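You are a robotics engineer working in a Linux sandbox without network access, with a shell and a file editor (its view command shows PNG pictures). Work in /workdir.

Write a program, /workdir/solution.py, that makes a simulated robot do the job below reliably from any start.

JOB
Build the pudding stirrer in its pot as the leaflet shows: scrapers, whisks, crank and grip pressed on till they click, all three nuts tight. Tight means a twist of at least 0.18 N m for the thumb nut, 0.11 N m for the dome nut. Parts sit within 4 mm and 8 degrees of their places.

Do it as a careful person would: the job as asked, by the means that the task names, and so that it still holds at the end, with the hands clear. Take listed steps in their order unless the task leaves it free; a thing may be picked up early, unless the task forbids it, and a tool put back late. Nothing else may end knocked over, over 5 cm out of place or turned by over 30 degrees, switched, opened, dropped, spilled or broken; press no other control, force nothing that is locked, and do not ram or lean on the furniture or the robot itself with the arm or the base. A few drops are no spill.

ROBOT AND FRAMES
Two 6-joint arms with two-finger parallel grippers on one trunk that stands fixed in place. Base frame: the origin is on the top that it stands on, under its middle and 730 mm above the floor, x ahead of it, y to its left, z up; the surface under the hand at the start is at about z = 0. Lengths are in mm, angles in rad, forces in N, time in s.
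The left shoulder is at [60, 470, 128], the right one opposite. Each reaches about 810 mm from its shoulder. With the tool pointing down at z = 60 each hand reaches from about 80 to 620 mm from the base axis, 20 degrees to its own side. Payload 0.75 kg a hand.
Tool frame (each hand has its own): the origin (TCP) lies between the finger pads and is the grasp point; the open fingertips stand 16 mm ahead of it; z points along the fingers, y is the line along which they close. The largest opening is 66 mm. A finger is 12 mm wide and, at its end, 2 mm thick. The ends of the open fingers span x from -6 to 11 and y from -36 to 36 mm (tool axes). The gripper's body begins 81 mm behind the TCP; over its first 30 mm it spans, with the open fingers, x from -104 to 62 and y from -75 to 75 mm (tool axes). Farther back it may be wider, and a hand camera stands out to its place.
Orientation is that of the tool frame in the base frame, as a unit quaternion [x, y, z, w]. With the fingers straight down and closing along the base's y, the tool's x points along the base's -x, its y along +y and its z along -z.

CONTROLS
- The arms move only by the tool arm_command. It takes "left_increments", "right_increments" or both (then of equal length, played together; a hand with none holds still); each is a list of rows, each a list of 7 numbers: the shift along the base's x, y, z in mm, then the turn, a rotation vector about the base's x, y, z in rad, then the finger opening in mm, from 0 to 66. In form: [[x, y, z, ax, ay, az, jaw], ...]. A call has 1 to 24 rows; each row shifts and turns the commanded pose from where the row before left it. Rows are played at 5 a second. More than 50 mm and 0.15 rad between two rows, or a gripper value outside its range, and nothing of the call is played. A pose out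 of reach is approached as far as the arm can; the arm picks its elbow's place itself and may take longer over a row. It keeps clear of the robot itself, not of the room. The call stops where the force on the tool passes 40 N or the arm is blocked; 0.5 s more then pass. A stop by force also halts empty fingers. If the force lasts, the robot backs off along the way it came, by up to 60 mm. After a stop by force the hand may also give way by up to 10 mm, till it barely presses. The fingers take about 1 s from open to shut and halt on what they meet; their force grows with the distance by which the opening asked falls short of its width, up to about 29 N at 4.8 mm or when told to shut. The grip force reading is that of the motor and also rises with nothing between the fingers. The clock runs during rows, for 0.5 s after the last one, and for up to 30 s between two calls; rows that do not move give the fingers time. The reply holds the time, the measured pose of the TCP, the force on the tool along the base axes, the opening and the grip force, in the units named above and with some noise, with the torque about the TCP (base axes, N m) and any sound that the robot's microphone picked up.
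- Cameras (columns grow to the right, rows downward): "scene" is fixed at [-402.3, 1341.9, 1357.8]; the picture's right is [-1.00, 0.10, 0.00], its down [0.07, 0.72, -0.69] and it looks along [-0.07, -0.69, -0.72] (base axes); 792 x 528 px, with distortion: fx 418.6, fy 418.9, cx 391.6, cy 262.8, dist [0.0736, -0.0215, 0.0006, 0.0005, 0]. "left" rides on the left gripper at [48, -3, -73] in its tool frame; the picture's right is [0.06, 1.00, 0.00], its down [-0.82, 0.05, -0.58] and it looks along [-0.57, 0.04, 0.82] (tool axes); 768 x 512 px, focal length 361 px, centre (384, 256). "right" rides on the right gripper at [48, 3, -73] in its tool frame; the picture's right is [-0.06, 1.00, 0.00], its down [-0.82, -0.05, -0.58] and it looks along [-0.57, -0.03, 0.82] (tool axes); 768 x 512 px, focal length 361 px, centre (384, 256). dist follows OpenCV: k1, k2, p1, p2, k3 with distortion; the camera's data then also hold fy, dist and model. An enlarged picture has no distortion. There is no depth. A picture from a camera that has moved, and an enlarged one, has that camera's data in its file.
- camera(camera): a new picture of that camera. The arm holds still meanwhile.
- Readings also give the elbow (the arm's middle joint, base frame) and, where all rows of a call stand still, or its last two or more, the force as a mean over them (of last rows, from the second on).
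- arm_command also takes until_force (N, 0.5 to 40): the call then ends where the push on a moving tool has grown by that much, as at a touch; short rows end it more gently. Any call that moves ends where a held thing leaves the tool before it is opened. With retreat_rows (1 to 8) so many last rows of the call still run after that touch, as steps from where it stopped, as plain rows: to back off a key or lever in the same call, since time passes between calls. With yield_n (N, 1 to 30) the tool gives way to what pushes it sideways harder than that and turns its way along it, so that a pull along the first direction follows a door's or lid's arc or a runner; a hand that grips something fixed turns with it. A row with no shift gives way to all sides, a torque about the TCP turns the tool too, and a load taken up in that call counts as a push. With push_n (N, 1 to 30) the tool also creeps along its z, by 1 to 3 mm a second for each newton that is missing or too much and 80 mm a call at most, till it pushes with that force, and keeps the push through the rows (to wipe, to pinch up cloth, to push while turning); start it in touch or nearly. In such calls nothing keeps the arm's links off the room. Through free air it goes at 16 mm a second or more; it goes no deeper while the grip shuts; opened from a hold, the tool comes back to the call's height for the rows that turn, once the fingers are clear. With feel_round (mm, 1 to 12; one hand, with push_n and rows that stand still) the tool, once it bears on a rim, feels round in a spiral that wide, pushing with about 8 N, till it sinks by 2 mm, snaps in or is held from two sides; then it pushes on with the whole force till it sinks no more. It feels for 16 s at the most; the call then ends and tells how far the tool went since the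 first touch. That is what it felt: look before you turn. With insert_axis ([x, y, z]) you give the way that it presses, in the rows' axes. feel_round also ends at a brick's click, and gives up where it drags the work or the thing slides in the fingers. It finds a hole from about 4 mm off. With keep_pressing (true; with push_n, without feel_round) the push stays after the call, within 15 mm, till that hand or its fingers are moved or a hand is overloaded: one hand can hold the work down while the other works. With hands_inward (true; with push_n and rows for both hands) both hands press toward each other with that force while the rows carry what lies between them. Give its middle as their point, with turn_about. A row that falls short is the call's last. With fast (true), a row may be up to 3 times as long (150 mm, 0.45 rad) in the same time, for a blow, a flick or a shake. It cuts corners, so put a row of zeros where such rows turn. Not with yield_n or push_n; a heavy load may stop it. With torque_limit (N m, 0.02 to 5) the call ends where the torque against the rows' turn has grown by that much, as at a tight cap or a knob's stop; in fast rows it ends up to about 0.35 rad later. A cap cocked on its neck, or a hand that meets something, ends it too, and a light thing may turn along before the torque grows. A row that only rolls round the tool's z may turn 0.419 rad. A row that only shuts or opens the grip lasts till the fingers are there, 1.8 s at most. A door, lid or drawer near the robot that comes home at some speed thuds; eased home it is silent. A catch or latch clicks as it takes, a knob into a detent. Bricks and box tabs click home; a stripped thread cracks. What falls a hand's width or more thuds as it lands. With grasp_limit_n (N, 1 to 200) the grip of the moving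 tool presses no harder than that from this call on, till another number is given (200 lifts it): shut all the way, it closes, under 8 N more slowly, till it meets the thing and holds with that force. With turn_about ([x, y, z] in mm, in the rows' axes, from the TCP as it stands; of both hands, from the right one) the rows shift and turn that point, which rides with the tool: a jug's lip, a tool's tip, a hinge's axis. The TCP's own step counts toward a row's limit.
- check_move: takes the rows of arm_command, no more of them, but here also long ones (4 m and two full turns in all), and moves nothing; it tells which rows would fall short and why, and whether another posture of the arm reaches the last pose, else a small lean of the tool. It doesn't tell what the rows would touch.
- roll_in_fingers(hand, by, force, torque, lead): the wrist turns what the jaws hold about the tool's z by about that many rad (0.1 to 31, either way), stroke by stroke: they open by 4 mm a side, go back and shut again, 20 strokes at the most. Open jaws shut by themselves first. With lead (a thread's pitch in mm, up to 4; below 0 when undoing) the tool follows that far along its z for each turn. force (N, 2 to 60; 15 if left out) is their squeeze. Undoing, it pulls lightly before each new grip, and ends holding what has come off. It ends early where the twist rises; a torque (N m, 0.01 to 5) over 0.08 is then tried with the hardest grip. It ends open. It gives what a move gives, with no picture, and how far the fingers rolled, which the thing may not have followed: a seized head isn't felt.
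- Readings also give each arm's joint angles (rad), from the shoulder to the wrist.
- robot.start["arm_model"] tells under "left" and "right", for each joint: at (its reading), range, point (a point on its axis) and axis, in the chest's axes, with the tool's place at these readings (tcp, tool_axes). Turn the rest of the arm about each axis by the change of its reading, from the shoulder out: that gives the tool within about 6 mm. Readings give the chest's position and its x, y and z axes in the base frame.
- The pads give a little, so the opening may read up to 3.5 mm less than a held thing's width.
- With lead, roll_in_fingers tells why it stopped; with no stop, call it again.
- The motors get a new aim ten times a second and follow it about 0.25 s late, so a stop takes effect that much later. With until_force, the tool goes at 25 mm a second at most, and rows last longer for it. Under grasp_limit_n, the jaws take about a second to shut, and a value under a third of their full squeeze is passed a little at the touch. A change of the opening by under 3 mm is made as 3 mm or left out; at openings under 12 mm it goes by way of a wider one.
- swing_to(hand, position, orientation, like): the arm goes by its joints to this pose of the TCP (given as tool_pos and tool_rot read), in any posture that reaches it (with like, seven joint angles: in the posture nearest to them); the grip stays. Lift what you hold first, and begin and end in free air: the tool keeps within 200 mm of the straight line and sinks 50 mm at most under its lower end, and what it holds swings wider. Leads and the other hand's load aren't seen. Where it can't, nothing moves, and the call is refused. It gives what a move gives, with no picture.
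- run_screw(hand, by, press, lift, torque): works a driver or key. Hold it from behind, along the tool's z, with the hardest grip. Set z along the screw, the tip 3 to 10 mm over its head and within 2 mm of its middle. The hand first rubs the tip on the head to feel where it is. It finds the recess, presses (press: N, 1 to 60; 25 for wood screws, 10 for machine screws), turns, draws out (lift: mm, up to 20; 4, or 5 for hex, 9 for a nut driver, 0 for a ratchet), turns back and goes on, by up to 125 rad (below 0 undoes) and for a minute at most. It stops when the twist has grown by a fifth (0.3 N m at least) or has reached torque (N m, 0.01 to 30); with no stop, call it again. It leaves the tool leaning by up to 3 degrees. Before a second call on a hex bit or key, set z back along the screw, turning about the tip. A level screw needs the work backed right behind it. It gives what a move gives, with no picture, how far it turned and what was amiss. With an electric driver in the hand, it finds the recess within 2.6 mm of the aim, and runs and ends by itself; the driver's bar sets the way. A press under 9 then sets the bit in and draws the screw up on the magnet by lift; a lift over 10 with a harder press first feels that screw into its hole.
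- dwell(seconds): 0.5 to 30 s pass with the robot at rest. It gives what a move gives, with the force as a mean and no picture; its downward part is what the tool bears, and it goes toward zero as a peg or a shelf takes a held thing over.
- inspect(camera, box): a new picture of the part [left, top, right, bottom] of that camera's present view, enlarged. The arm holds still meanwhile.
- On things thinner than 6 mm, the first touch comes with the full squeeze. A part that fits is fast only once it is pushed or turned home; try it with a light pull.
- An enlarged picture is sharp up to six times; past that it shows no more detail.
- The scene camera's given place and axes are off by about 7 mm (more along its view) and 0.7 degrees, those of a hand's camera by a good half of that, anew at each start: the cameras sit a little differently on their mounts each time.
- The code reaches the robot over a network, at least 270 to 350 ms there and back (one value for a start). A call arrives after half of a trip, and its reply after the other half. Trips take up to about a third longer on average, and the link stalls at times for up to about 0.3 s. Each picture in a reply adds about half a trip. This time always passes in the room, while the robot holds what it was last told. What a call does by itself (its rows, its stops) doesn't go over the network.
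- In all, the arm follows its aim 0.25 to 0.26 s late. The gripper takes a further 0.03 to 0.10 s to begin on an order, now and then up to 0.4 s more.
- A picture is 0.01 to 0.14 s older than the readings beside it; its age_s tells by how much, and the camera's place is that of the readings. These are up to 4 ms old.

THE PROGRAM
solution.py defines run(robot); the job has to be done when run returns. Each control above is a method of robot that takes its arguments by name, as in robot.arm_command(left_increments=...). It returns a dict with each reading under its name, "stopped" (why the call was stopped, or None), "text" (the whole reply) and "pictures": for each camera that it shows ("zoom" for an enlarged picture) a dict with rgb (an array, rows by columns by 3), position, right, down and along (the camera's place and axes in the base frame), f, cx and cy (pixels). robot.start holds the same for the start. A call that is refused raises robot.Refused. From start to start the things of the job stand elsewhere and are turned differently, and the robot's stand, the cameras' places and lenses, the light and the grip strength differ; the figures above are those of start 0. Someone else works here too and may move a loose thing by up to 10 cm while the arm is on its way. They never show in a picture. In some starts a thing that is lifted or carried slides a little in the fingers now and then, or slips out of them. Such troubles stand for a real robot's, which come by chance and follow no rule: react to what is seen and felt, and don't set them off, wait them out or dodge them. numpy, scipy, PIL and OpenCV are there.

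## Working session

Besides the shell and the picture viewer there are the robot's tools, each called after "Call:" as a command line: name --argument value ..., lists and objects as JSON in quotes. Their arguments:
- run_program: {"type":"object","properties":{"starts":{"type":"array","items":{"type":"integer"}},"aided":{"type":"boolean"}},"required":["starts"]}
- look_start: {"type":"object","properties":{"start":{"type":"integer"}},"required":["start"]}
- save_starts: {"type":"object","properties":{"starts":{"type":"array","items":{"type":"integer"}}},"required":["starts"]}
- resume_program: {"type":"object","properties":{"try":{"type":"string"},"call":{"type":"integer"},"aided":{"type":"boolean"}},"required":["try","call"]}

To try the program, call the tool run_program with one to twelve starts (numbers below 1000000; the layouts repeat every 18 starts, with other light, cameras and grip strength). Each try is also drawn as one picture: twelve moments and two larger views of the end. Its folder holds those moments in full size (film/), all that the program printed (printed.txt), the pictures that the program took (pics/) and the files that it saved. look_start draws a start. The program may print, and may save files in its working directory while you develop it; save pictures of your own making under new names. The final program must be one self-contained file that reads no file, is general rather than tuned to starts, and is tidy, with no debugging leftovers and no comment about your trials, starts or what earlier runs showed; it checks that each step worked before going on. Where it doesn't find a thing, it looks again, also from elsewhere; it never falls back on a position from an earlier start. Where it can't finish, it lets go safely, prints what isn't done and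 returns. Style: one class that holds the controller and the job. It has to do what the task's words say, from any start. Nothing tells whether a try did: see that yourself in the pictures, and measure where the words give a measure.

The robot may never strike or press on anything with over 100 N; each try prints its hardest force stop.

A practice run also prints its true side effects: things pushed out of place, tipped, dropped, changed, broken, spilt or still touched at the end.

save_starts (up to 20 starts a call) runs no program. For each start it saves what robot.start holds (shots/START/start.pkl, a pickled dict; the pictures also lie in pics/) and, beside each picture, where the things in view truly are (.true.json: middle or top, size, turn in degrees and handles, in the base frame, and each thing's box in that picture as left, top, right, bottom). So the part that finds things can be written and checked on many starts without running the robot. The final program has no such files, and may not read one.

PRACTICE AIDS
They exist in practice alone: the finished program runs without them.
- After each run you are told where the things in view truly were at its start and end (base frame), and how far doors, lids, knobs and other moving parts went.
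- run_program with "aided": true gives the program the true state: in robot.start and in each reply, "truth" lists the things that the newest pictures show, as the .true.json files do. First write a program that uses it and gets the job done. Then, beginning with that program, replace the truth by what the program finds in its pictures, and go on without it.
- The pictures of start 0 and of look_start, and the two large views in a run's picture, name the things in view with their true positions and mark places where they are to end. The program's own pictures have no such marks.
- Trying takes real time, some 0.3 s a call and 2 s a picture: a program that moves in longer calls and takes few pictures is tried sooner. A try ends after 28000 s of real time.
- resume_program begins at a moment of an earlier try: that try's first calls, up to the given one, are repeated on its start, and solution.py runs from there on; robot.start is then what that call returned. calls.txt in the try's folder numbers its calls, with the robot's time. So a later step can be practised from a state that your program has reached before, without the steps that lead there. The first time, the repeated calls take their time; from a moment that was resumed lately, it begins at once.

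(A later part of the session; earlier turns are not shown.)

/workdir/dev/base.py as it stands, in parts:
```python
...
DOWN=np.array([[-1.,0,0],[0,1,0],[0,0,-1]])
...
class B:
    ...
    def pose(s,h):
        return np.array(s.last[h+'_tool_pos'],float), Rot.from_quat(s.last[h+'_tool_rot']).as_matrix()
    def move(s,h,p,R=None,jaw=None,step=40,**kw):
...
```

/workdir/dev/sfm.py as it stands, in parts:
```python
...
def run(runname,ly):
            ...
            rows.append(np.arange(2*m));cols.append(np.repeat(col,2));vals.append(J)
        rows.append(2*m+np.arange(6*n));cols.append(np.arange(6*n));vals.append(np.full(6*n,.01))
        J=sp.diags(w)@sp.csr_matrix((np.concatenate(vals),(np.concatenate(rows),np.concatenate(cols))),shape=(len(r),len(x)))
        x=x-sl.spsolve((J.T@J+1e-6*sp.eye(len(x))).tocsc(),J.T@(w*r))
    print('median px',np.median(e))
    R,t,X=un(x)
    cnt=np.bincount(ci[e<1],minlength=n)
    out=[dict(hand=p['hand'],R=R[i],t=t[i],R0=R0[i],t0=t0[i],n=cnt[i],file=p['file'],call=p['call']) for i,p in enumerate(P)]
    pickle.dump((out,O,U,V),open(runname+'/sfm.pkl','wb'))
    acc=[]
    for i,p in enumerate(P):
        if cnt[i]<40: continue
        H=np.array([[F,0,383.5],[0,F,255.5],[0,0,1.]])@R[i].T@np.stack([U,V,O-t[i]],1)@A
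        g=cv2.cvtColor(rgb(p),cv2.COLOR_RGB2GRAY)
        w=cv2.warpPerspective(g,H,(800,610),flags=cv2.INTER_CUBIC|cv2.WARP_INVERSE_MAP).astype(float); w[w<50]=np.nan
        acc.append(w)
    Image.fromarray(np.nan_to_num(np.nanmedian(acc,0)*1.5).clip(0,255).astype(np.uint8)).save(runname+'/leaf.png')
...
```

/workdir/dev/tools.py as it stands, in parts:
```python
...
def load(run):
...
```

```bash
cd /workdir/dev; cat > kin.py <<'E'
import numpy as np
from scipy.spatial.transform import Rotation as Rot
def rz(a): c,s=np.cos(a),np.sin(a); return np.array([[c,-s,0],[s,c,0],[0,0,1.]])
def ry(a): c,s=np.cos(a),np.sin(a); return np.array([[c,0,s],[0,1,0],[-s,0,c]])
SG={'left':1,'right':-1}
def chain(h,q):
    """q: six angles. returns R,t, joint points, axes"""
    s=SG[h]; t=np.array([60,470.*s,128]); pts=[];ax=[]
    R=rz(-s*q[0]); pts.append(t); ax.append(np.array([0,0,-s*1.]))
    pts.append(t); ax.append(R[:,1]); R=R@ry(q[1]); t=t+R@[59.55,0,300]
    pts.append(t); ax.append(R[:,1]); R=R@ry(q[2]); t=t+R@[0,0,300]
    pts.append(t); ax.append(-s*R[:,2]); R=R@rz(-s*q[3])
    pts.append(t); ax.append(R[:,1]); R=R@ry(q[4])
    pts.append(t); ax.append(-s*R[:,2]); R=R@rz(-s*q[5]); t=t+R@[0,0,199.8]
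    return R,t,np.array(pts),np.array(ax)
def q6(q): return np.array([q[0],q[1],*q[3:]],float)
def refine(h,q,R,t):
    for _ in range(4):
        R1,t1,p,a=chain(h,q)
        J=np.r_[np.cross(a,t1-p).T,200*a.T]
        q=q+np.linalg.lstsq(J,np.r_[t-t1,200*Rot.from_matrix(R@R1.T).as_rotvec()],rcond=1e-3)[0]
    return q
def grav(h,q):
    R,t,p,a=chain(h,q)
    ms=[(0.8,(p[1]+p[2])/2,1),(0.7,(p[2]+p[4])/2,2),(0.9,t-R@[0,0,115],5)]
    tau=np.zeros(6)
    for m,c,j in ms:
        for i in range(j+1): tau[i]+=a[i]@np.cross((c-p[i])/1000,[0,0,-9.81*m])
    return tau
E
cat > t3.py <<'E'
from tools import *
from kin import *
from scipy.optimize import least_squares
import sys
def prep(run):
    L,P=load(run); out,O,U,V=pickle.load(open(run+'/sfm.pkl','rb'))
    mount={}
    for h in SG:
        M=[]
        for o in out:
            if o['hand']!=h: continue
            r=L[o['call']-1][2]; R,t,_,_=chain(h,q6(r[h+'_joint angles'])); R=Rot.from_quat(r[h+'_tool_rot']).as_matrix(); t=np.array(r[h+'_tool_pos'])
            M.append(np.r_[Rot.from_matrix(R.T@o['R0']).as_rotvec(),R.T@(o['t0']-t)])
        m=np.median(M,0); print(h,m,np.std(M,0)); mount[h]=(Rot.from_rotvec(m[:3]).as_matrix(),m[3:])
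    for o in out:
        h=o['hand']; r=L[o['call']-1][2]; Rm,tm=mount[h]; R=o['R0']@Rm.T
        o['q']=refine(h,q6(r[h+'_joint angles']),R,o['t0']-R@tm); o['g']=grav(h,o['q'])
        k=o['call']-2
        while h+'_joint angles' not in L[k][2]: k-=1
        o['dq']=o['q']-q6(L[k][2][h+'_joint angles']); o['F']=np.r_[r[h+'_wrist_force'],r[h+'_ft_torque']]
    return out,mount
def fit(out,mount,use,show=True):
    def model(x):
        G=Rot.from_rotvec(x[:3]).as_matrix(); c=np.array([600,0,130.]); E=[]
        for o in out:
            h=o['hand']; y=x[7+(0 if h=='left' else 36):][:36]
            q=o['q']+y[:6]+y[12:18]*o['g']*('g' in use)+y[18:24]*np.sign(o['dq'])*('b' in use)+y[24:30]*np.tanh(o['g']/.03)*('s' in use)+y[30:36]*o['q']*('k' in use)
            R,t,_,_=chain(h,q); Rm,tm=mount[h]
            Rc=R@Rm@Rot.from_rotvec(y[6:9]).as_matrix(); tc=t+R@(tm+y[9:12]*200)
            Ro=G@o['R']; to=G@(o['t']-c)*(1+x[6])+c+x[3:6]*200
            E.append(np.r_[to-tc,Rot.from_matrix(Ro@Rc.T).as_rotvec()*200])
        return np.array(E)
    s=least_squares(lambda x:np.r_[model(x).ravel(),x*2],np.zeros(79),method='lm')
    E=model(s.x); x=s.x
    print(use,'rms mm',E[:,:3].std(0),'deg',np.degrees(E[:,3:].std(0)/200))
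    if show:
      print(' gauge',np.degrees(x[:3]),x[3:6]*200,x[6])
      for k,h in enumerate(SG):
        y=x[7+36*k:][:36]; print(' ',h,'off',np.degrees(y[:6]),'mount',np.degrees(y[6:9]),y[9:12]*200)
        for n,i in (('g',12),('b',18),('s',24),('k',30)):
            if n in use: print('     ',n,np.degrees(y[i:i+6]))
    return x,E
if __name__=='__main__':
  for run in ['../runs/007_start4','../runs/007_start9']:
    out,mount=prep(run)
    for use in ['','g','gb','gbs','gbsk']: fit(out,mount,use,use in('','gbs'))
E
python3 t3.py
```

```text
left [ -0.49  -0.46   1.46  47.69  -2.76 -72.  ] [0.   0.   0.   0.54 0.42 0.4 ]
right [ -0.47  -0.5    1.58  46.73   3.3  -72.68] [0.   0.   0.   0.46 0.54 0.66]
 rms mm [0.52 0.51 1.02] deg [0.22 0.08 0.13]
 gauge [-0.04  0.07  0.09] [-4.38  2.26  6.08] -0.010514436840155066
  left off [-1.34 -0.18 -0.23  2.99  1.42  1.42] mount [-0.18  0.87 -1.37] [ 0.77  3.02 -4.58]
  right off [-2.03 -0.24 -0.11  6.31  1.06 -2.38] mount [-0.29  1.19 -2.  ] [-3.52 -1.14  4.47]
g rms mm [0.52 0.51 1.01] deg [0.21 0.08 0.12]
gb rms mm [0.48 0.5  0.98] deg [0.21 0.08 0.12]
gbs rms mm [0.47 0.5  0.98] deg [0.21 0.09 0.12]
 gauge [0.   0.02 0.1 ] [-4.44  3.05  7.19] -0.011287261865408283
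  left off [-1.35 -0.14  0.33  2.9   1.45  1.42] mount [-0.15  0.86 -1.38] [ 0.67  3.   -4.8 ]
      g [ 0.   -0.   -0.22 -0.19 -0.21  0.  ]
      b [ 0.01 -0.06 -0.11 -0.01 -0.05 -0.05]
      s [ 0.   -0.14  0.33  0.02  0.04  0.  ]
  right off [-2.01 -0.03 -0.2   6.34  1.02 -2.37] mount [-0.22  1.19 -2.02] [-3.65 -0.77  4.01]
      g [ 0.   -0.02  0.06 -0.6  -0.36  0.  ]
      b [ 0.02 -0.02 -0.05 -0.01 -0.04  0.01]
      s [ 0.   -0.03 -0.2  -0.01 -0.01  0.  ]
gbsk rms mm [0.31 0.43 0.78] deg [0.2  0.09 0.15]
left [ -0.49  -0.46   1.46  47.67  -2.91 -71.3 ] [0.   0.   0.   0.55 0.48 0.48]
right [ -0.47  -0.5    1.57  46.16   3.08 -72.45] [0.   0.   0.   0.49 0.77 0.46]
 rms mm [0.24 0.41 0.3 ] deg [0.03 0.04 0.04]
 gauge [-0.35  0.22 -0.17] [ -0.8  -10.61  -2.03] 0.0035455736643369338
  left off [ 1.47  0.41 -0.24 -2.61 -1.35 -0.12] mount [-0.17 -0.61  0.25] [ 2.   -6.47 -1.85]
  right off [-1.61  0.11  0.06  2.63  2.3  -0.46] mount [-0.06  0.42 -0.23] [ 0.33 -0.32 -1.67]
g rms mm [0.24 0.41 0.3 ] deg [0.03 0.04 0.04]
gb rms mm [0.23 0.39 0.29] deg [0.03 0.04 0.04]
gbs rms mm [0.23 0.39 0.29] deg [0.04 0.04 0.04]
 gauge [-0.36  0.2  -0.16] [ -0.83 -10.65  -1.86] 0.0034824830239872347
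  left off [ 1.48  0.2  -0.07 -2.61 -1.38 -0.12] mount [-0.18 -0.61  0.24] [ 2.02 -6.47 -1.9 ]
      g [ 0.   -0.   -0.03 -0.01 -0.08  0.  ]
      b [-0.01  0.    0.   -0.   -0.    0.01]
      s [ 0.    0.2  -0.07  0.    0.03  0.  ]
  right off [-1.6   0.04  0.02  2.6   2.28 -0.45] mount [-0.04  0.43 -0.23] [ 0.34 -0.27 -1.77]
      g [ 0.    0.    0.01 -0.18 -0.09  0.  ]
      b [ 0.   -0.   -0.02 -0.    0.03  0.  ]
      s [0.   0.04 0.02 0.02 0.03 0.  ]
gbsk rms mm [0.22 0.38 0.28] deg [0.04 0.04 0.03]
```

```bash
cd /workdir/dev; cat > t4.py <<'E'
from t3 import *
out,mount=prep('../runs/007_start4')
x,E=fit(out,mount,'')
for o,e in zip(out,E):
    if np.abs(e).max()>1.2: print(o['hand'],o['n'],o['q'],e)
o2=[o for o,e in zip(out,E) if np.abs(e).max()<3]
fit(o2,mount,'');fit(o2,mount,'gbs')
E
python3 t4.py
```

```text
left [ -0.49  -0.46   1.46  47.69  -2.76 -72.  ] [0.   0.   0.   0.54 0.42 0.4 ]
right [ -0.47  -0.5    1.58  46.73   3.3  -72.68] [0.   0.   0.   0.46 0.54 0.66]
 rms mm [0.52 0.51 1.02] deg [0.22 0.08 0.13]
 gauge [-0.04  0.07  0.09] [-4.38  2.26  6.08] -0.010514436840155066
  left off [-1.34 -0.18 -0.23  2.99  1.42  1.42] mount [-0.18  0.87 -1.37] [ 0.77  3.02 -4.58]
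  right off [-2.03 -0.24 -0.11  6.31  1.06 -2.38] mount [-0.29  1.19 -2.  ] [-3.52 -1.14  4.47]
right 730 [ 1.28  0.81  0.2  -0.52  2.13  0.8 ] [-0.    2.11 -0.44 -0.58  0.18 -0.27]
right 221 [ 0.95  0.1   1.56 -0.24  1.6   0.43] [-0.49 -0.79 -1.54  0.06 -0.68  0.23]
right 622 [ 1.2   0.13  1.39 -0.33  1.57  0.46] [-0.71 -0.41 -1.3  -0.65 -0.37  0.39]
right 407 [ 0.59 -0.03  1.82  0.47  1.05 -0.6 ] [ 0.34 -0.61  1.48  0.41  0.28 -0.53]
right 420 [ 1.39  0.93  0.24 -0.71  2.19  1.31] [-0.26 -0.11  6.04  5.78 -1.08 -1.94]
right 445 [ 1.39  0.95  0.2  -0.71  2.22  1.29] [-0.6  -1.86 -1.88 -0.66  0.76 -1.96]
right 136 [ 0.34 -0.01  1.68  0.57  1.47 -1.05] [ 0.31 -1.09  1.41  0.89  0.22 -0.55]
right 671 [ 0.8  -0.02  1.74  0.04  0.79  0.32] [ 0.46 -0.21  1.57  0.31  0.16  0.11]
right 449 [ 1.18  0.48  0.7  -0.49  2.03  1.01] [-0.32 -0.15 -2.06 -0.4  -0.71  0.57]
right 564 [ 1.4   0.34  1.01 -0.58  1.74  0.94] [-0.71 -0.41 -2.21 -0.8  -0.81  0.92]
 rms mm [0.54 0.5  0.64] deg [0.07 0.08 0.12]
 gauge [0.04 0.14 0.08] [-4.28  2.46  5.14] -0.010338959747089631
  left off [-1.36 -0.11 -0.23  2.99  1.43  1.4 ] mount [-0.15  0.87 -1.36] [ 0.71  3.13 -4.67]
  right off [-2.14 -0.1  -0.14  6.49  1.08 -2.43] mount [-0.44  1.22 -2.05] [-3.15 -1.07  4.52]
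gbs rms mm [0.47 0.46 0.55] deg [0.09 0.08 0.11]
 gauge [0.05 0.09 0.08] [-4.72  2.66  6.28] -0.01092371130310133
  left off [-1.32 -0.12  0.28  2.92  1.45  1.42] mount [-0.12  0.86 -1.38] [ 0.63  2.95 -4.84]
      g [ 0.    0.   -0.19 -0.17 -0.22  0.  ]
      b [ 0.01 -0.06 -0.11 -0.01 -0.05 -0.05]
      s [ 0.   -0.12  0.28  0.02  0.04  0.  ]
  right off [-2.08 -0.07  0.48  6.46  1.06 -2.4 ] mount [-0.36  1.21 -2.03] [-3.23 -0.83  4.09]
      g [ 0.   -0.01 -0.28 -0.26  0.2   0.  ]
      b [ 0.01 -0.02 -0.04 -0.01 -0.03 -0.03]
      s [ 0.   -0.07  0.48 -0.04 -0.09  0.  ]
```

```bash
cd /workdir/dev; cat > t5.py <<'E'
from t3 import *
def chainx(h,q,e):
    s=SG[h]; t=np.array([60,470.*s,128])+e[0,3:]*200; X=Rot.from_rotvec(e[:,:3]).as_matrix()
    R=X[0]@rz(-s*q[0])
    t=t+R@e[1,3:]*200; R=R@X[1]@ry(q[1]); t=t+R@([59.55,0,300]+e[2,3:]*200)
    R=R@X[2]@ry(q[2]); t=t+R@([0,0,300]+e[3,3:]*200)
    R=R@X[3]@rz(-s*q[3]); t=t+R@e[4,3:]*200
    R=R@X[4]@ry(q[4]); t=t+R@e[5,3:]*200
    R=R@X[5]@rz(-s*q[5]); t=t+R@[0,0,199.8]
    return R,t
for run in ['../runs/007_start4','../runs/007_start9']:
  out,mount=prep(run); out=[o for o in out if o['q'][4]<2.1]
  x,E=fit(out,mount,'')
  for h in SG:
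    print(h,E[[o['hand']==h for o in out]].std(0))
  for h in SG:
    oo=[o for o in out if o['hand']==h]
    def model(x):
        G=Rot.from_rotvec(x[:3]).as_matrix(); c=np.array([600,0,130.]); E=[]; y=x[7:]
        for o in oo:
            R,t=chainx(h,o['q']+y[:6]+y[48:54]*o['g'],y[12:48].reshape(6,6)); Rm,tm=mount[h]
            Rc=R@Rm@Rot.from_rotvec(y[6:9]).as_matrix(); tc=t+R@(tm+y[9:12]*200)
            Ro=G@o['R']; to=G@(o['t']-c)*(1+x[6])+c+x[3:6]*200
            E.append(np.r_[to-tc,Rot.from_matrix(Ro@Rc.T).as_rotvec()*200])
        return np.array(E)
    w=np.r_[np.ones(19),np.ones(36)*30,np.ones(6)*30]
    s=least_squares(lambda x:np.r_[model(x).ravel(),x*w],np.zeros(61),method='lm'); y=s.x[7:]
    print(h,model(s.x).std(0),s.x[6]); e=y[12:48].reshape(6,6); print(np.c_[np.degrees(y[:6]),np.degrees(e[:,:3]),e[:,3:]*200,np.degrees(y[48:])])
E
python3 t5.py
```

```text
left [ -0.49  -0.46   1.46  47.69  -2.76 -72.  ] [0.   0.   0.   0.54 0.42 0.4 ]
right [ -0.47  -0.5    1.58  46.73   3.3  -72.68] [0.   0.   0.   0.46 0.54 0.66]
 rms mm [0.55 0.37 0.64] deg [0.07 0.08 0.08]
 gauge [0.07 0.17 0.05] [-4.36  2.19  4.57] -0.009904523204390692
  left off [-1.33 -0.08 -0.2   2.99  1.39  1.4 ] mount [-0.13  0.88 -1.36] [ 0.71  3.25 -4.82]
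  right off [-2.17 -0.15  0.02  6.53  0.97 -2.44] mount [-0.45  1.24 -2.04] [-2.98 -1.03  4.4 ]
left [0.59 0.35 0.51 0.21 0.23 0.32]
right [0.51 0.33 0.75 0.28 0.32 0.22]
left [0.17 0.17 0.19 0.12 0.15 0.2 ] -0.005788559669958942
[[-1.3  -0.   -0.    0.    0.   -0.    0.    0.  ]
 [ 0.3  -0.02  0.    0.   -0.27 -0.14  0.    0.  ]
 [-0.22 -0.01 -0.    0.02 -0.07 -0.14 -0.34  0.02]
 [ 2.96  0.09 -0.08 -0.    0.19 -0.14 -0.12  0.13]
 [ 1.08 -0.09  0.   -0.    0.03 -0.11 -0.12 -0.02]
 [ 1.54 -0.07  0.   -0.    0.29 -0.11 -0.    0.  ]]
right [0.24 0.21 0.3  0.12 0.18 0.14] -0.006205509019013555
[[-2.15  0.   -0.01 -0.    0.   -0.    0.01  0.  ]
 [ 0.55 -0.04  0.   -0.   -0.49 -0.53  0.01  0.  ]
 [-0.31  0.09 -0.   -0.03 -0.12 -0.53 -0.64  0.12]
 [ 6.35  0.25 -0.12  0.01  0.28 -0.53 -0.28 -0.08]
 [ 0.64 -0.11  0.    0.01 -0.82  0.24 -0.28 -0.  ]
 [-2.29 -0.11  0.   -0.   -0.91  0.24  0.01  0.  ]]
left [ -0.49  -0.46   1.46  47.67  -2.91 -71.3 ] [0.   0.   0.   0.55 0.48 0.48]
right [ -0.47  -0.5    1.57  46.16   3.08 -72.45] [0.   0.   0.   0.49 0.77 0.46]
 rms mm [0.19 0.19 0.21] deg [0.03 0.03 0.03]
 gauge [-0.33  0.22 -0.14] [-0.4  -9.85 -2.06] 0.0035244813783732554
  left off [ 1.41  0.4  -0.22 -2.62 -1.34 -0.15] mount [-0.18 -0.63  0.25] [ 2.05 -6.22 -1.92]
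  right off [-1.59  0.19 -0.11  2.65  2.36 -0.46] mount [-0.06  0.42 -0.24] [ 0.06 -0.41 -1.17]
left [0.16 0.2  0.2  0.1  0.1  0.13]
right [0.22 0.16 0.22 0.07 0.11 0.08]
left [0.13 0.16 0.17 0.08 0.1  0.08] 0.002638218827074582
[[ 0.68 -0.   -0.   -0.   -0.    0.    0.    0.  ]
 [ 0.25  0.    0.   -0.   -0.15 -0.27  0.    0.01]
 [ 0.08  0.02  0.   -0.01 -0.07 -0.27 -0.35 -0.07]
 [-2.63  0.09 -0.1   0.    0.23 -0.27 -0.03 -0.02]
 [-1.21 -0.04 -0.    0.   -0.02  0.05 -0.03 -0.01]
 [-0.15  0.06 -0.    0.   -0.02  0.05 -0.    0.  ]]
right [0.18 0.16 0.2  0.06 0.11 0.07] 0.0018220380739501327
[[-0.99  0.   -0.   -0.    0.01  0.    0.    0.  ]
 [ 0.2   0.04  0.   -0.   -0.54  0.23  0.   -0.  ]
 [ 0.05 -0.02  0.   -0.01 -0.08  0.23 -0.42 -0.04]
 [ 2.57 -0.06 -0.07  0.    0.17  0.23 -0.01 -0.02]
 [ 2.34 -0.01  0.    0.   -0.06 -0.14 -0.01 -0.02]
 [-0.44 -0.05  0.   -0.    0.04 -0.14 -0.    0.  ]]
```

```bash
cd /workdir/dev; cat > t6.py <<'E'
from t3 import *
from t5x import chainx
for run in ['../runs/007_start4','../runs/007_start9']:
  out,mount=prep(run); out=[o for o in out if o['q'][4]<2.1]
  def f(use):
    def model(x):
        G=Rot.from_rotvec(x[:3]).as_matrix(); c=np.array([600,0,130.]); E=[]
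        for o in out:
            h=o['hand']; y=x[7+(0 if h=='left' else 40):][:40]; q=o['q']
            e=np.zeros((6,6))
            if 'B' in use: e[0]=y[30:36]
            if 'L' in use: e[2,5],e[3,5],e[2,3],e[5,5]=y[36:40]
            dq=y[:6]+y[12:18]*o['g']*('g' in use)
            if 'k' in use: dq=dq+y[18:24]*q
            if 'e' in use: dq=dq+y[18:24]*np.sin(q)+y[24:30]*np.cos(q)
            if 'b' in use: dq=dq+y[24:30]*np.sign(o['dq'])
            R,t=chainx(h,q+dq,e); Rm,tm=mount[h]
            Rc=R@Rm@Rot.from_rotvec(y[6:9]).as_matrix(); tc=t+R@(tm+y[9:12]*200)
            Ro=G@o['R']; to=G@(o['t']-c)*(1+x[6])+c+x[3:6]*200
            E.append(np.r_[to-tc,Rot.from_matrix(Ro@Rc.T).as_rotvec()*200])
        return np.array(E)
    s=least_squares(lambda x:np.r_[model(x).ravel(),x*3],np.zeros(87),method='lm',max_nfev=600); x=s.x
    print(use,model(x).std(0),'scale %.4f'%x[6])
    for k in range(2):
        y=x[7+40*k:][:40]; print('    off',np.degrees(y[:6]),end=' ')
        if 'g' in use: print('g',np.degrees(y[12:18]),end=' ')
        if 'k' in use: print('k%',100*y[18:24],end=' ')
        if 'e' in use: print('e',np.degrees(y[18:30]),end=' ')
        if 'B' in use: print('B',np.degrees(y[30:33]),y[33:36]*200,end=' ')
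        if 'L' in use: print('L',y[36:40]*200,end=' ')
        print()
  for use in ['g','k','e','B','L','kg']: f(use)
E
sed -n 1,10p t5.py > t5x.py; python3 t6.py
```

```text
left [ -0.49  -0.46   1.46  47.69  -2.76 -72.  ] [0.   0.   0.   0.54 0.42 0.4 ]
right [ -0.47  -0.5    1.58  46.73   3.3  -72.68] [0.   0.   0.   0.46 0.54 0.66]
g [0.54 0.36 0.56 0.29 0.26 0.27] scale -0.0098
    off [-1.3  -0.14  0.93  2.96  1.38  1.42] g [ 0.   -0.   -0.29  0.04  0.09  0.  ] 
    off [-2.14 -0.11  1.81  6.52  0.85 -2.44] g [ 0.   -0.01 -0.46 -0.31  0.33  0.  ] 
k [0.36 0.27 0.42 0.37 0.24 0.23] scale -0.0146
    off [-0.96 -0.16  0.91  2.96  2.    1.53] k% [-0.47 -0.89 -1.2  -0.05 -0.85 -0.36] 
    off [-2.19 -0.31  1.09  6.5   1.44 -2.35] k% [ 0.24 -0.89 -1.12  0.39 -0.59 -0.05] 
e [0.36 0.29 0.4  0.33 0.23 0.22] scale -0.0141
    off [-1.1  -0.01 -0.19  2.53  1.46  1.59] e [-0.21 -0.51 -0.   -0.05 -0.2  -0.28  0.13 -0.19  0.71  0.45  0.44 -0.11] 
    off [-2.09 -0.58 -0.17  6.34  0.58 -2.31] e [ 0.15 -0.41  0.24  0.23  0.41 -0.04 -0.14  0.22  0.79  0.11  0.39 -0.06] 
B [0.21 0.21 0.28 0.16 0.17 0.2 ] scale -0.0051
    off [-0.52  0.19 -0.15  2.95  1.04  1.56] B [-0.21  0.22  0.52] [ 1.64  3.7  -0.3 ] 
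    off [-0.99  0.68 -0.05  6.54  0.64 -2.28] B [ 0.44 -0.33 -0.99] [ 0.82 -5.03  0.03] 
L [0.23 0.22 0.32 0.26 0.2  0.21] scale -0.0162
    off [-1.18  0.06 -0.09  3.01  1.08  1.57] L [-3.33 -3.25 -0.32 -2.9 ] 
    off [-1.82  0.09 -0.07  6.54  0.76 -2.26] L [-3.5  -1.87 -0.32  2.1 ] 
kg [0.3  0.23 0.34 0.26 0.21 0.26] scale -0.0148
    off [-0.9  -0.25  1.05  2.95  2.82  1.56] g [ 0.    0.01 -0.02 -1.49 -1.29  0.  ] k% [-0.49 -1.13 -1.34 -1.65 -1.6  -0.4 ] 
    off [-2.16 -2.14  4.41  6.5   2.81 -2.33] g [ 0.    0.35 -0.79 -1.42 -1.1   0.  ] k% [ 0.22 -4.44 -1.47 -1.15 -2.08 -0.06] 
left [ -0.49  -0.46   1.46  47.67  -2.91 -71.3 ] [0.   0.   0.   0.55 0.48 0.48]
right [ -0.47  -0.5    1.57  46.16   3.08 -72.45] [0.   0.   0.   0.49 0.77 0.46]
g [0.19 0.18 0.21 0.08 0.11 0.11] scale 0.0037
    off [ 1.42  0.34 -0.06 -2.63 -1.33 -0.14] g [ 0.    0.   -0.04  0.07  0.05  0.  ] 
    off [-1.57  0.14 -0.1   2.64  2.37 -0.45] g [ 0.    0.01  0.    0.   -0.11  0.  ] 
k [0.19 0.17 0.2  0.08 0.11 0.09] scale 0.0040
    off [ 1.45  0.39 -0.19 -2.62 -1.43 -0.16] k% [-0.08  0.06  0.04 -0.07  0.04  0.09] 
    off [-1.58  0.19 -0.25  2.65  2.25 -0.46] k% [ 0.    0.2   0.17 -0.02  0.13 -0.  ] 
e [0.19 0.17 0.19 0.08 0.11 0.08] scale 0.0040
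    off [ 1.59  0.39 -0.21 -2.83 -1.27 -0.13] e [-0.18  0.05  0.05 -0.07 -0.11  0.03 -0.07  0.   -0.01  0.22 -0.04 -0.07] 
    off [-1.66  0.27 -0.08  2.5   2.46 -0.46] e [ 0.07  0.11 -0.02 -0.03 -0.08  0.    0.04 -0.08 -0.13  0.16 -0.09 -0.02] 
B [0.17 0.17 0.19 0.08 0.11 0.09] scale 0.0031
    off [ 0.5   0.26 -0.25 -2.59 -1.26 -0.15] B [ 0.21 -0.15 -0.5 ] [-2.76  1.91  0.09] 
    off [-0.59  0.15 -0.12  2.62  2.33 -0.46] B [ 0.04 -0.05 -0.59] [3.05 2.07 0.12] 
L [0.19 0.18 0.2  0.09 0.11 0.11] scale 0.0039
    off [ 1.38  0.24 -0.09 -2.62 -1.33 -0.15] L [-0.06 -0.17  0.75 -1.08] 
    off [-1.56  0.11 -0.04  2.65  2.37 -0.47] L [ 0.47  0.13  0.46 -0.51] 
kg [0.19 0.17 0.19 0.08 0.11 0.09] scale 0.0042
    off [ 1.43  0.22  0.28 -2.62 -1.45 -0.16] g [ 0.    0.03 -0.13  0.46  0.12  0.  ] k% [-0.06 -0.21  0.09  0.48  0.05  0.1 ] 
    off [-1.59  0.23 -0.22  2.65  2.2  -0.47] g [ 0.   -0.01 -0.02  0.85  0.08  0.  ] k% [0.02 0.32 0.23 1.   0.19 0.01] 
```

```bash
cd /workdir/dev; python3 - <<'E'
s=open('sfm.py').read()
s=s.replace("    pickle.dump((out,O,U,V)","    pickle.dump((ci[e<1.5],pi[e<1.5],uv[e<1.5]),open(runname+'/tracks.pkl','wb'))\n    pickle.dump((out,O,U,V)")
open('sfm.py','w').write(s)
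E
(OMP_NUM_THREADS=1 python3 sfm.py ../runs/007_start4 15 & OMP_NUM_THREADS=1 python3 sfm.py ../runs/007_start9 15; wait) >/dev/null 2>&1
cat > t7.py <<'E'
from t3 import *
from t5x import chainx
for run in ['../runs/007_start4','../runs/007_start9']:
  out,mount=prep(run); ci,pi,uv=pickle.load(open(run+'/tracks.pkl','rb'))
  ok=np.array([o['q'][4]<2.1 for o in out]); k=ok[ci]&(pi%3==0); ci,pi,uv=ci[k],np.unique(pi[k],return_inverse=True)[1],uv[k]
  hd=np.array([o['hand']=='right' for o in out]).astype(int)[ci]; cnt=np.bincount(pi)
  def f(use):
    def model(x):
        Rs=[];ts=[]
        for o in out:
            h=o['hand']; y=x[3+(0 if h=='left' else 32):][:32]; q=o['q']
            e=np.zeros((6,6))
            if 'B' in use: e[0]=y[18:24]
            if 'L' in use: e[2,5],e[3,5],e[2,3],e[5,5]=y[24:28]
            dq=y[:6]+y[12:18]*o['g']*('g' in use)
            R,t=chainx(h,q+dq,e); Rm,tm=mount[h]
            Rs.append(R@Rm@Rot.from_rotvec(y[6:9]).as_matrix()); ts.append(t+R@(tm+y[9:12]*200))
        R=np.array(Rs)[ci]; t=np.array(ts)[ci]
        I=x[3:].reshape(2,32)[:,28:][hd]*[('f' in use),('c' in use),('c' in use),('d' in use)]
        F=361.4*(1+I[:,:1]); a=(uv-[384,256]-I[:,1:3]*361)/F; a=a*(1+I[:,3:]*(a**2).sum(1,keepdims=True))
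        d=np.einsum('nij,nj->ni',R,np.c_[a,np.ones(len(a))])
        n=Rot.from_rotvec([0,x[0],x[1]]).apply([-.866,0,.5]); O=np.array([610+200*x[2],15,120])
        X=t+d*((O-t)@n/(d@n))[:,None]
        M=np.stack([np.bincount(pi,X[:,k]) for k in range(3)],1)/cnt[:,None]
        q=np.einsum('nji,nj->ni',R,M[pi]-t)
        return (q[:,:2]/q[:,2:]-a)*361.4
    s=least_squares(lambda x:np.r_[model(x).ravel(),x*100],np.zeros(67),method='lm',max_nfev=600); x=s.x
    print(use,model(x).std(0),np.degrees(x[:2]),x[2]*200)
    for k in range(2):
        y=x[3+32*k:][:32]; print('    off',np.degrees(y[:6]),'m',np.degrees(y[6:9]),y[9:12]*200,end=' ')
        if 'g' in use: print('g',np.degrees(y[12:18]),end=' ')
        if 'B' in use: print('B',np.degrees(y[18:21]),y[21:24]*200,end=' ')
        if 'L' in use: print('L',y[24:28]*200,end=' ')
        if 'f' in use: print('f',y[28:]*[100,361,361,100],end=' ')
        print()
  for use in ['','g','B','L','f','fcd','fcdgB']: f(use)
E
python3 t7.py
```

```text
left [ -0.49  -0.46   1.46  47.69  -2.76 -72.  ] [0.   0.   0.   0.54 0.42 0.4 ]
right [ -0.47  -0.5    1.58  46.73   3.3  -72.68] [0.   0.   0.   0.46 0.54 0.66]
 [0.37 0.37] [0.35 0.24] -1.1670002901150025
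    off [-1.51  0.32 -0.23  2.95  1.15  1.53] m [-0.1   0.99 -1.33] [ 1.38  1.78 -4.39] 
    off [-2.35  0.08  0.01  6.56  0.72 -2.4 ] m [-0.3   1.24 -2.05] [-3.01 -0.37  6.03] 
g [0.35 0.33] [0.29 0.27] -2.885595936420924
    off [-1.52 -0.03  0.06  2.92  1.18  1.51] m [-0.12  0.97 -1.34] [ 1.56  2.07 -4.94] g [ 0.    0.02 -0.03  0.05 -0.17  0.  ] 
    off [-2.25  0.19 -1.13  6.56  0.94 -2.39] m [-0.23  1.26 -2.03] [-3.31 -0.37  3.62] g [ 0.    0.01  0.24 -0.28 -0.7   0.  ] 
B [0.33 0.35] [0.4  0.22] -1.410511334452268
    off [-0.62  0.08 -0.16  2.92  1.09  1.57] m [-0.16  1.03 -1.31] [ 1.67  1.29 -4.07] B [0.01 0.29 0.62] [ 0.59  3.34 -0.73] 
    off [-1.02  0.39  0.01  6.57  0.64 -2.35] m [-0.21  1.21 -2.06] [-3.41  0.23  6.05] B [ 0.27 -0.06 -1.02] [ 0.82 -3.33 -0.1 ] 
L [0.34 0.35] [0.18 0.31] -6.4207912557422615
    off [-1.3   0.12 -0.05  2.94  1.03  1.57] m [-0.11  1.03 -1.31] [ 1.24  1.34 -2.44] L [-2.33 -2.41 -0.07 -2.44] 
    off [-2.03  0.01  0.01  6.56  0.7  -2.34] m [-0.35  1.2  -2.06] [-3.15  0.24  2.91] L [-2.12 -1.21 -0.41  2.91] 
f [0.36 0.37] [0.34 0.24] -1.2434534842712544
    off [-1.5   0.32 -0.23  2.95  1.15  1.53] m [-0.12  0.99 -1.33] [ 1.62  1.79 -4.56] f [0.09 0.   0.   0.  ] 
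    off [-2.35  0.07  0.01  6.56  0.73 -2.4 ] m [-0.36  1.24 -2.05] [-1.95 -0.4   5.28] f [0.39 0.   0.   0.  ] 
fcd [0.36 0.36] [0.36 0.29] -1.1783745181979166
    off [-1.5   0.36 -0.25  2.95  1.16  1.52] m [-0.16  0.97 -1.33] [ 1.63  1.68 -4.93] f [ 0.17 -0.24  0.43 -0.06] 
    off [-2.35  0.04  0.05  6.57  0.71 -2.4 ] m [-0.24  1.19 -2.04] [-1.73 -0.86  6.05] f [ 0.22 -0.79 -1.25  0.02] 
fcdgB [0.32 0.31] [0.45 0.31] -1.4426886937364314
    off [-0.64 -0.04 -0.09  2.92  1.13  1.55] m [-0.16  1.   -1.32] [ 1.97  1.43 -5.29] g [ 0.    0.01 -0.   -0.12 -0.21  0.  ] B [0.02 0.36 0.64] [ 0.72  3.58 -0.91] f [ 0.09 -0.19  0.05 -0.01] 
    off [-0.98  0.72 -1.27  6.55  0.77 -2.34] m [-0.16  1.19 -2.04] [-2.67  0.09  5.04] g [ 0.    0.    0.28  0.11 -0.39  0.  ] B [ 0.44 -0.16 -0.98] [ 0.73 -3.58  0.07] f [ 0.35 -0.29 -0.41 -0.03] 
left [ -0.49  -0.46   1.46  47.67  -2.91 -71.3 ] [0.   0.   0.   0.55 0.48 0.48]
right [ -0.47  -0.5    1.57  46.16   3.08 -72.45] [0.   0.   0.   0.49 0.77 0.46]
 [0.27 0.27] [ 0.33 -0.24] 1.4121496949224703
    off [ 1.34  0.43 -0.3  -2.59 -1.24 -0.14] m [-0.16 -0.63  0.25] [ 1.79 -6.29 -2.37] 
    off [-1.53  0.23 -0.15  2.63  2.32 -0.44] m [-0.06  0.42 -0.21] [-0.17 -0.43 -0.87] 
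g [0.26 0.26] [ 0.28 -0.28] 0.691040793089428
    off [ 1.39  0.36 -0.49 -2.6  -1.18 -0.15] m [-0.19 -0.64  0.25] [ 1.92 -6.19 -2.26] g [ 0.    0.    0.05  0.09 -0.09  0.  ] 
    off [-1.52  0.14  0.04  2.62  2.32 -0.44] m [-0.04  0.43 -0.2 ] [-0.21 -0.53 -1.53] g [ 0.    0.01 -0.03 -0.08 -0.08  0.  ] 
B [0.26 0.26] [ 0.06 -0.06] 0.32468997868946453
    off [ 0.63  0.21 -0.25 -2.61 -1.25 -0.13] m [-0.22 -0.62  0.25] [ 2.08 -6.45 -2.13] B [ 0.25 -0.1  -0.63] [-1.18  0.65 -0.11] 
    off [-0.67  0.22 -0.12  2.62  2.26 -0.42] m [-0.07  0.41 -0.21] [-0.1  -0.22 -0.38] B [ 0.06 -0.1  -0.67] [ 0.85 -0.65  0.3 ] 
L [0.26 0.26] [ 0.27 -0.2 ] -0.6517698608126685
    off [ 1.43  0.24 -0.13 -2.59 -1.25 -0.12] m [-0.17 -0.61  0.25] [ 1.75 -6.53 -1.31] L [-1.23 -0.7   0.61 -1.31] 
    off [-1.41  0.13 -0.07  2.62  2.32 -0.42] m [-0.08  0.4  -0.21] [-0.27 -0.17 -0.49] L [-0.85 -0.51  0.31 -0.49] 
f [0.27 0.27] [ 0.33 -0.24] 1.3824561512111975
    off [ 1.35  0.44 -0.3  -2.59 -1.23 -0.14] m [-0.16 -0.63  0.25] [ 1.93 -6.28 -2.49] f [0.05 0.   0.   0.  ] 
    off [-1.53  0.23 -0.15  2.63  2.32 -0.44] m [-0.07  0.42 -0.21] [-0.08 -0.43 -0.94] f [0.03 0.   0.   0.  ] 
fcd [0.26 0.27] [ 0.33 -0.23] 1.567369350014906
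    off [ 1.34  0.46 -0.31 -2.59 -1.23 -0.14] m [-0.23 -0.62  0.25] [ 1.93 -6.33 -2.87] f [ 0.13  0.03  0.6  -0.08] 
    off [-1.53  0.23 -0.14  2.63  2.31 -0.44] m [-0.04  0.41 -0.21] [-0.02 -0.46 -0.73] f [ 0.01 -0.09 -0.3   0.04] 
fcdgB [0.26 0.26] [ 0.05 -0.02] -0.016087976444741983
    off [ 0.63  0.16 -0.48 -2.61 -1.16 -0.15] m [-0.24 -0.63  0.24] [ 2.23 -6.13 -2.98] g [ 0.    0.    0.05 -0.11 -0.25  0.  ] B [ 0.35 -0.04 -0.63] [-0.97  0.28 -0.25] f [-0.    0.15 -0.04  0.02] 
    off [-0.67  0.1   0.1   2.62  2.27 -0.43] m [-0.07  0.42 -0.21] [ 0.39 -0.25 -0.38] g [ 0.   -0.   -0.05 -0.08  0.01  0.  ] B [-0.01 -0.   -0.67] [ 0.99 -0.28  0.24] f [ 0.01  0.05 -0.58  0.08] 
```

```bash
cd /workdir
cat dev/base.py > solution.py; cat >> solution.py <<'E'
def run(robot):
    b=B(robot); h='left'
    b.move('right',[250,-330,300])
    b.move(h,[380,60,180],rz(-.6)@DOWN)
    def go(rows,tag):
        b.r.tag=tag
        b.last=b.r.arm_command(left_increments=[[*map(float,r),0,0,0,66] for r in rows])
    for i in range(3): go([[0,0,0]],'zero')
    for i in range(2):
        b.r.tag='dwell'; b.r.dwell(seconds=2)
    for ax in range(3):
        for sg,n in ((1,10),(-1,20),(1,10)):
            for i in range(n): go([np.eye(3)[ax]*sg*1.0],f'{ax} {sg}')
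    for d in ([30,0,0],[-30,0,0],[0,30,0],[0,-30,0],[0,0,30],[0,0,-30]):
        go([d],'big'); go([[0,0,0]],'zero')
E
cat > dev/t8.py <<'E'
from tools import *
from kin import *
import sys
L,P=load(sys.argv[1]); c=np.zeros(3); p0=None
for n,kw,r,tag in L[3:]:
    if p0 is None: p0=np.array([380,60,180.])
    if n=='arm_command': c=c+np.array(kw['left_increments'])[:,:3].sum(0)
    print(tag,'%.1f'%r['clock'],c,np.array(r['left_tool_pos'])-p0,np.array(r['left_wrist_force']),(q6(r['left_joint angles'])*1000).astype(int))
E
```

```text
(no output)
```

Call:
run_program --starts '[9]' --aided true

```text
start 9: the program ran to its end; ended at 151 s after 139 calls; force stops 0; side effects: none; picture: runs/008_start9/film.png
truly, at the start (base frame, mm): stirring pot middle [404.0, 8.0, 52.0], turned -90.0 degrees; stirrer paddle middle [435.0, 290.0, 71.0], turned -45.0 degrees; half lid middle [420.0, -274.0, 22.0], turned 0.0 degrees; half lid middle [507.0, -418.0, 22.0], turned -150.0 degrees; wooden bridge middle [365.0, -190.0, 24.0], turned 0.0 degrees; shaft bush middle [167.0, -397.0, 11.0], turned 96.0 degrees; pot scraper middle [232.0, 476.0, 7.0], turned 12.0 degrees; whisk cage middle [330.0, 310.0, 41.0], turned -90.0 degrees; thumb nut middle [330.0, 230.0, 17.0], turned -90.0 degrees; pot scraper middle [248.0, 273.0, 17.0], turned 80.0 degrees; whisk cage middle [190.0, 422.0, 17.0], turned 142.0 degrees; stirrer crank middle [295.0, -288.0, 27.0], turned -90.0 degrees; dome nut middle [244.0, -416.0, 20.0], turned 102.0 degrees; wooden grip middle [249.0, -245.0, 23.0], turned -27.0 degrees; bridge board middle [365.0, -290.0, 9.0], turned -90.0 degrees; paddle board middle [365.0, 310.0, 5.0], turned -90.0 degrees
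truly, at the end (base frame, mm): stirring pot middle [404.0, 8.0, 52.0], turned -90.0 degrees; stirrer paddle middle [435.0, 290.0, 71.0], turned -45.0 degrees; half lid middle [420.0, -274.0, 22.0], turned 0.0 degrees; half lid middle [507.0, -418.0, 22.0], turned -150.0 degrees; wooden bridge middle [365.0, -190.0, 24.0], turned 0.0 degrees; shaft bush middle [167.0, -397.0, 11.0], turned 96.0 degrees; pot scraper middle [232.0, 476.0, 7.0], turned 12.0 degrees; whisk cage middle [330.0, 310.0, 41.0], turned -90.0 degrees; thumb nut middle [330.0, 230.0, 17.0], turned -90.0 degrees; pot scraper middle [248.0, 273.0, 17.0], turned 80.0 degrees; whisk cage middle [190.0, 422.0, 17.0], turned 142.0 degrees; thumb nut middle [192.0, 246.0, 7.0], turned 66.0 degrees; stirrer crank middle [295.0, -288.0, 27.0], turned -90.0 degrees; dome nut middle [244.0, -416.0, 20.0], turned 102.0 degrees; wooden grip middle [249.0, -245.0, 23.0], turned -27.0 degrees; stirrer leaflet middle [640.0, 28.0, 133.0], turned -89.0 degrees
```

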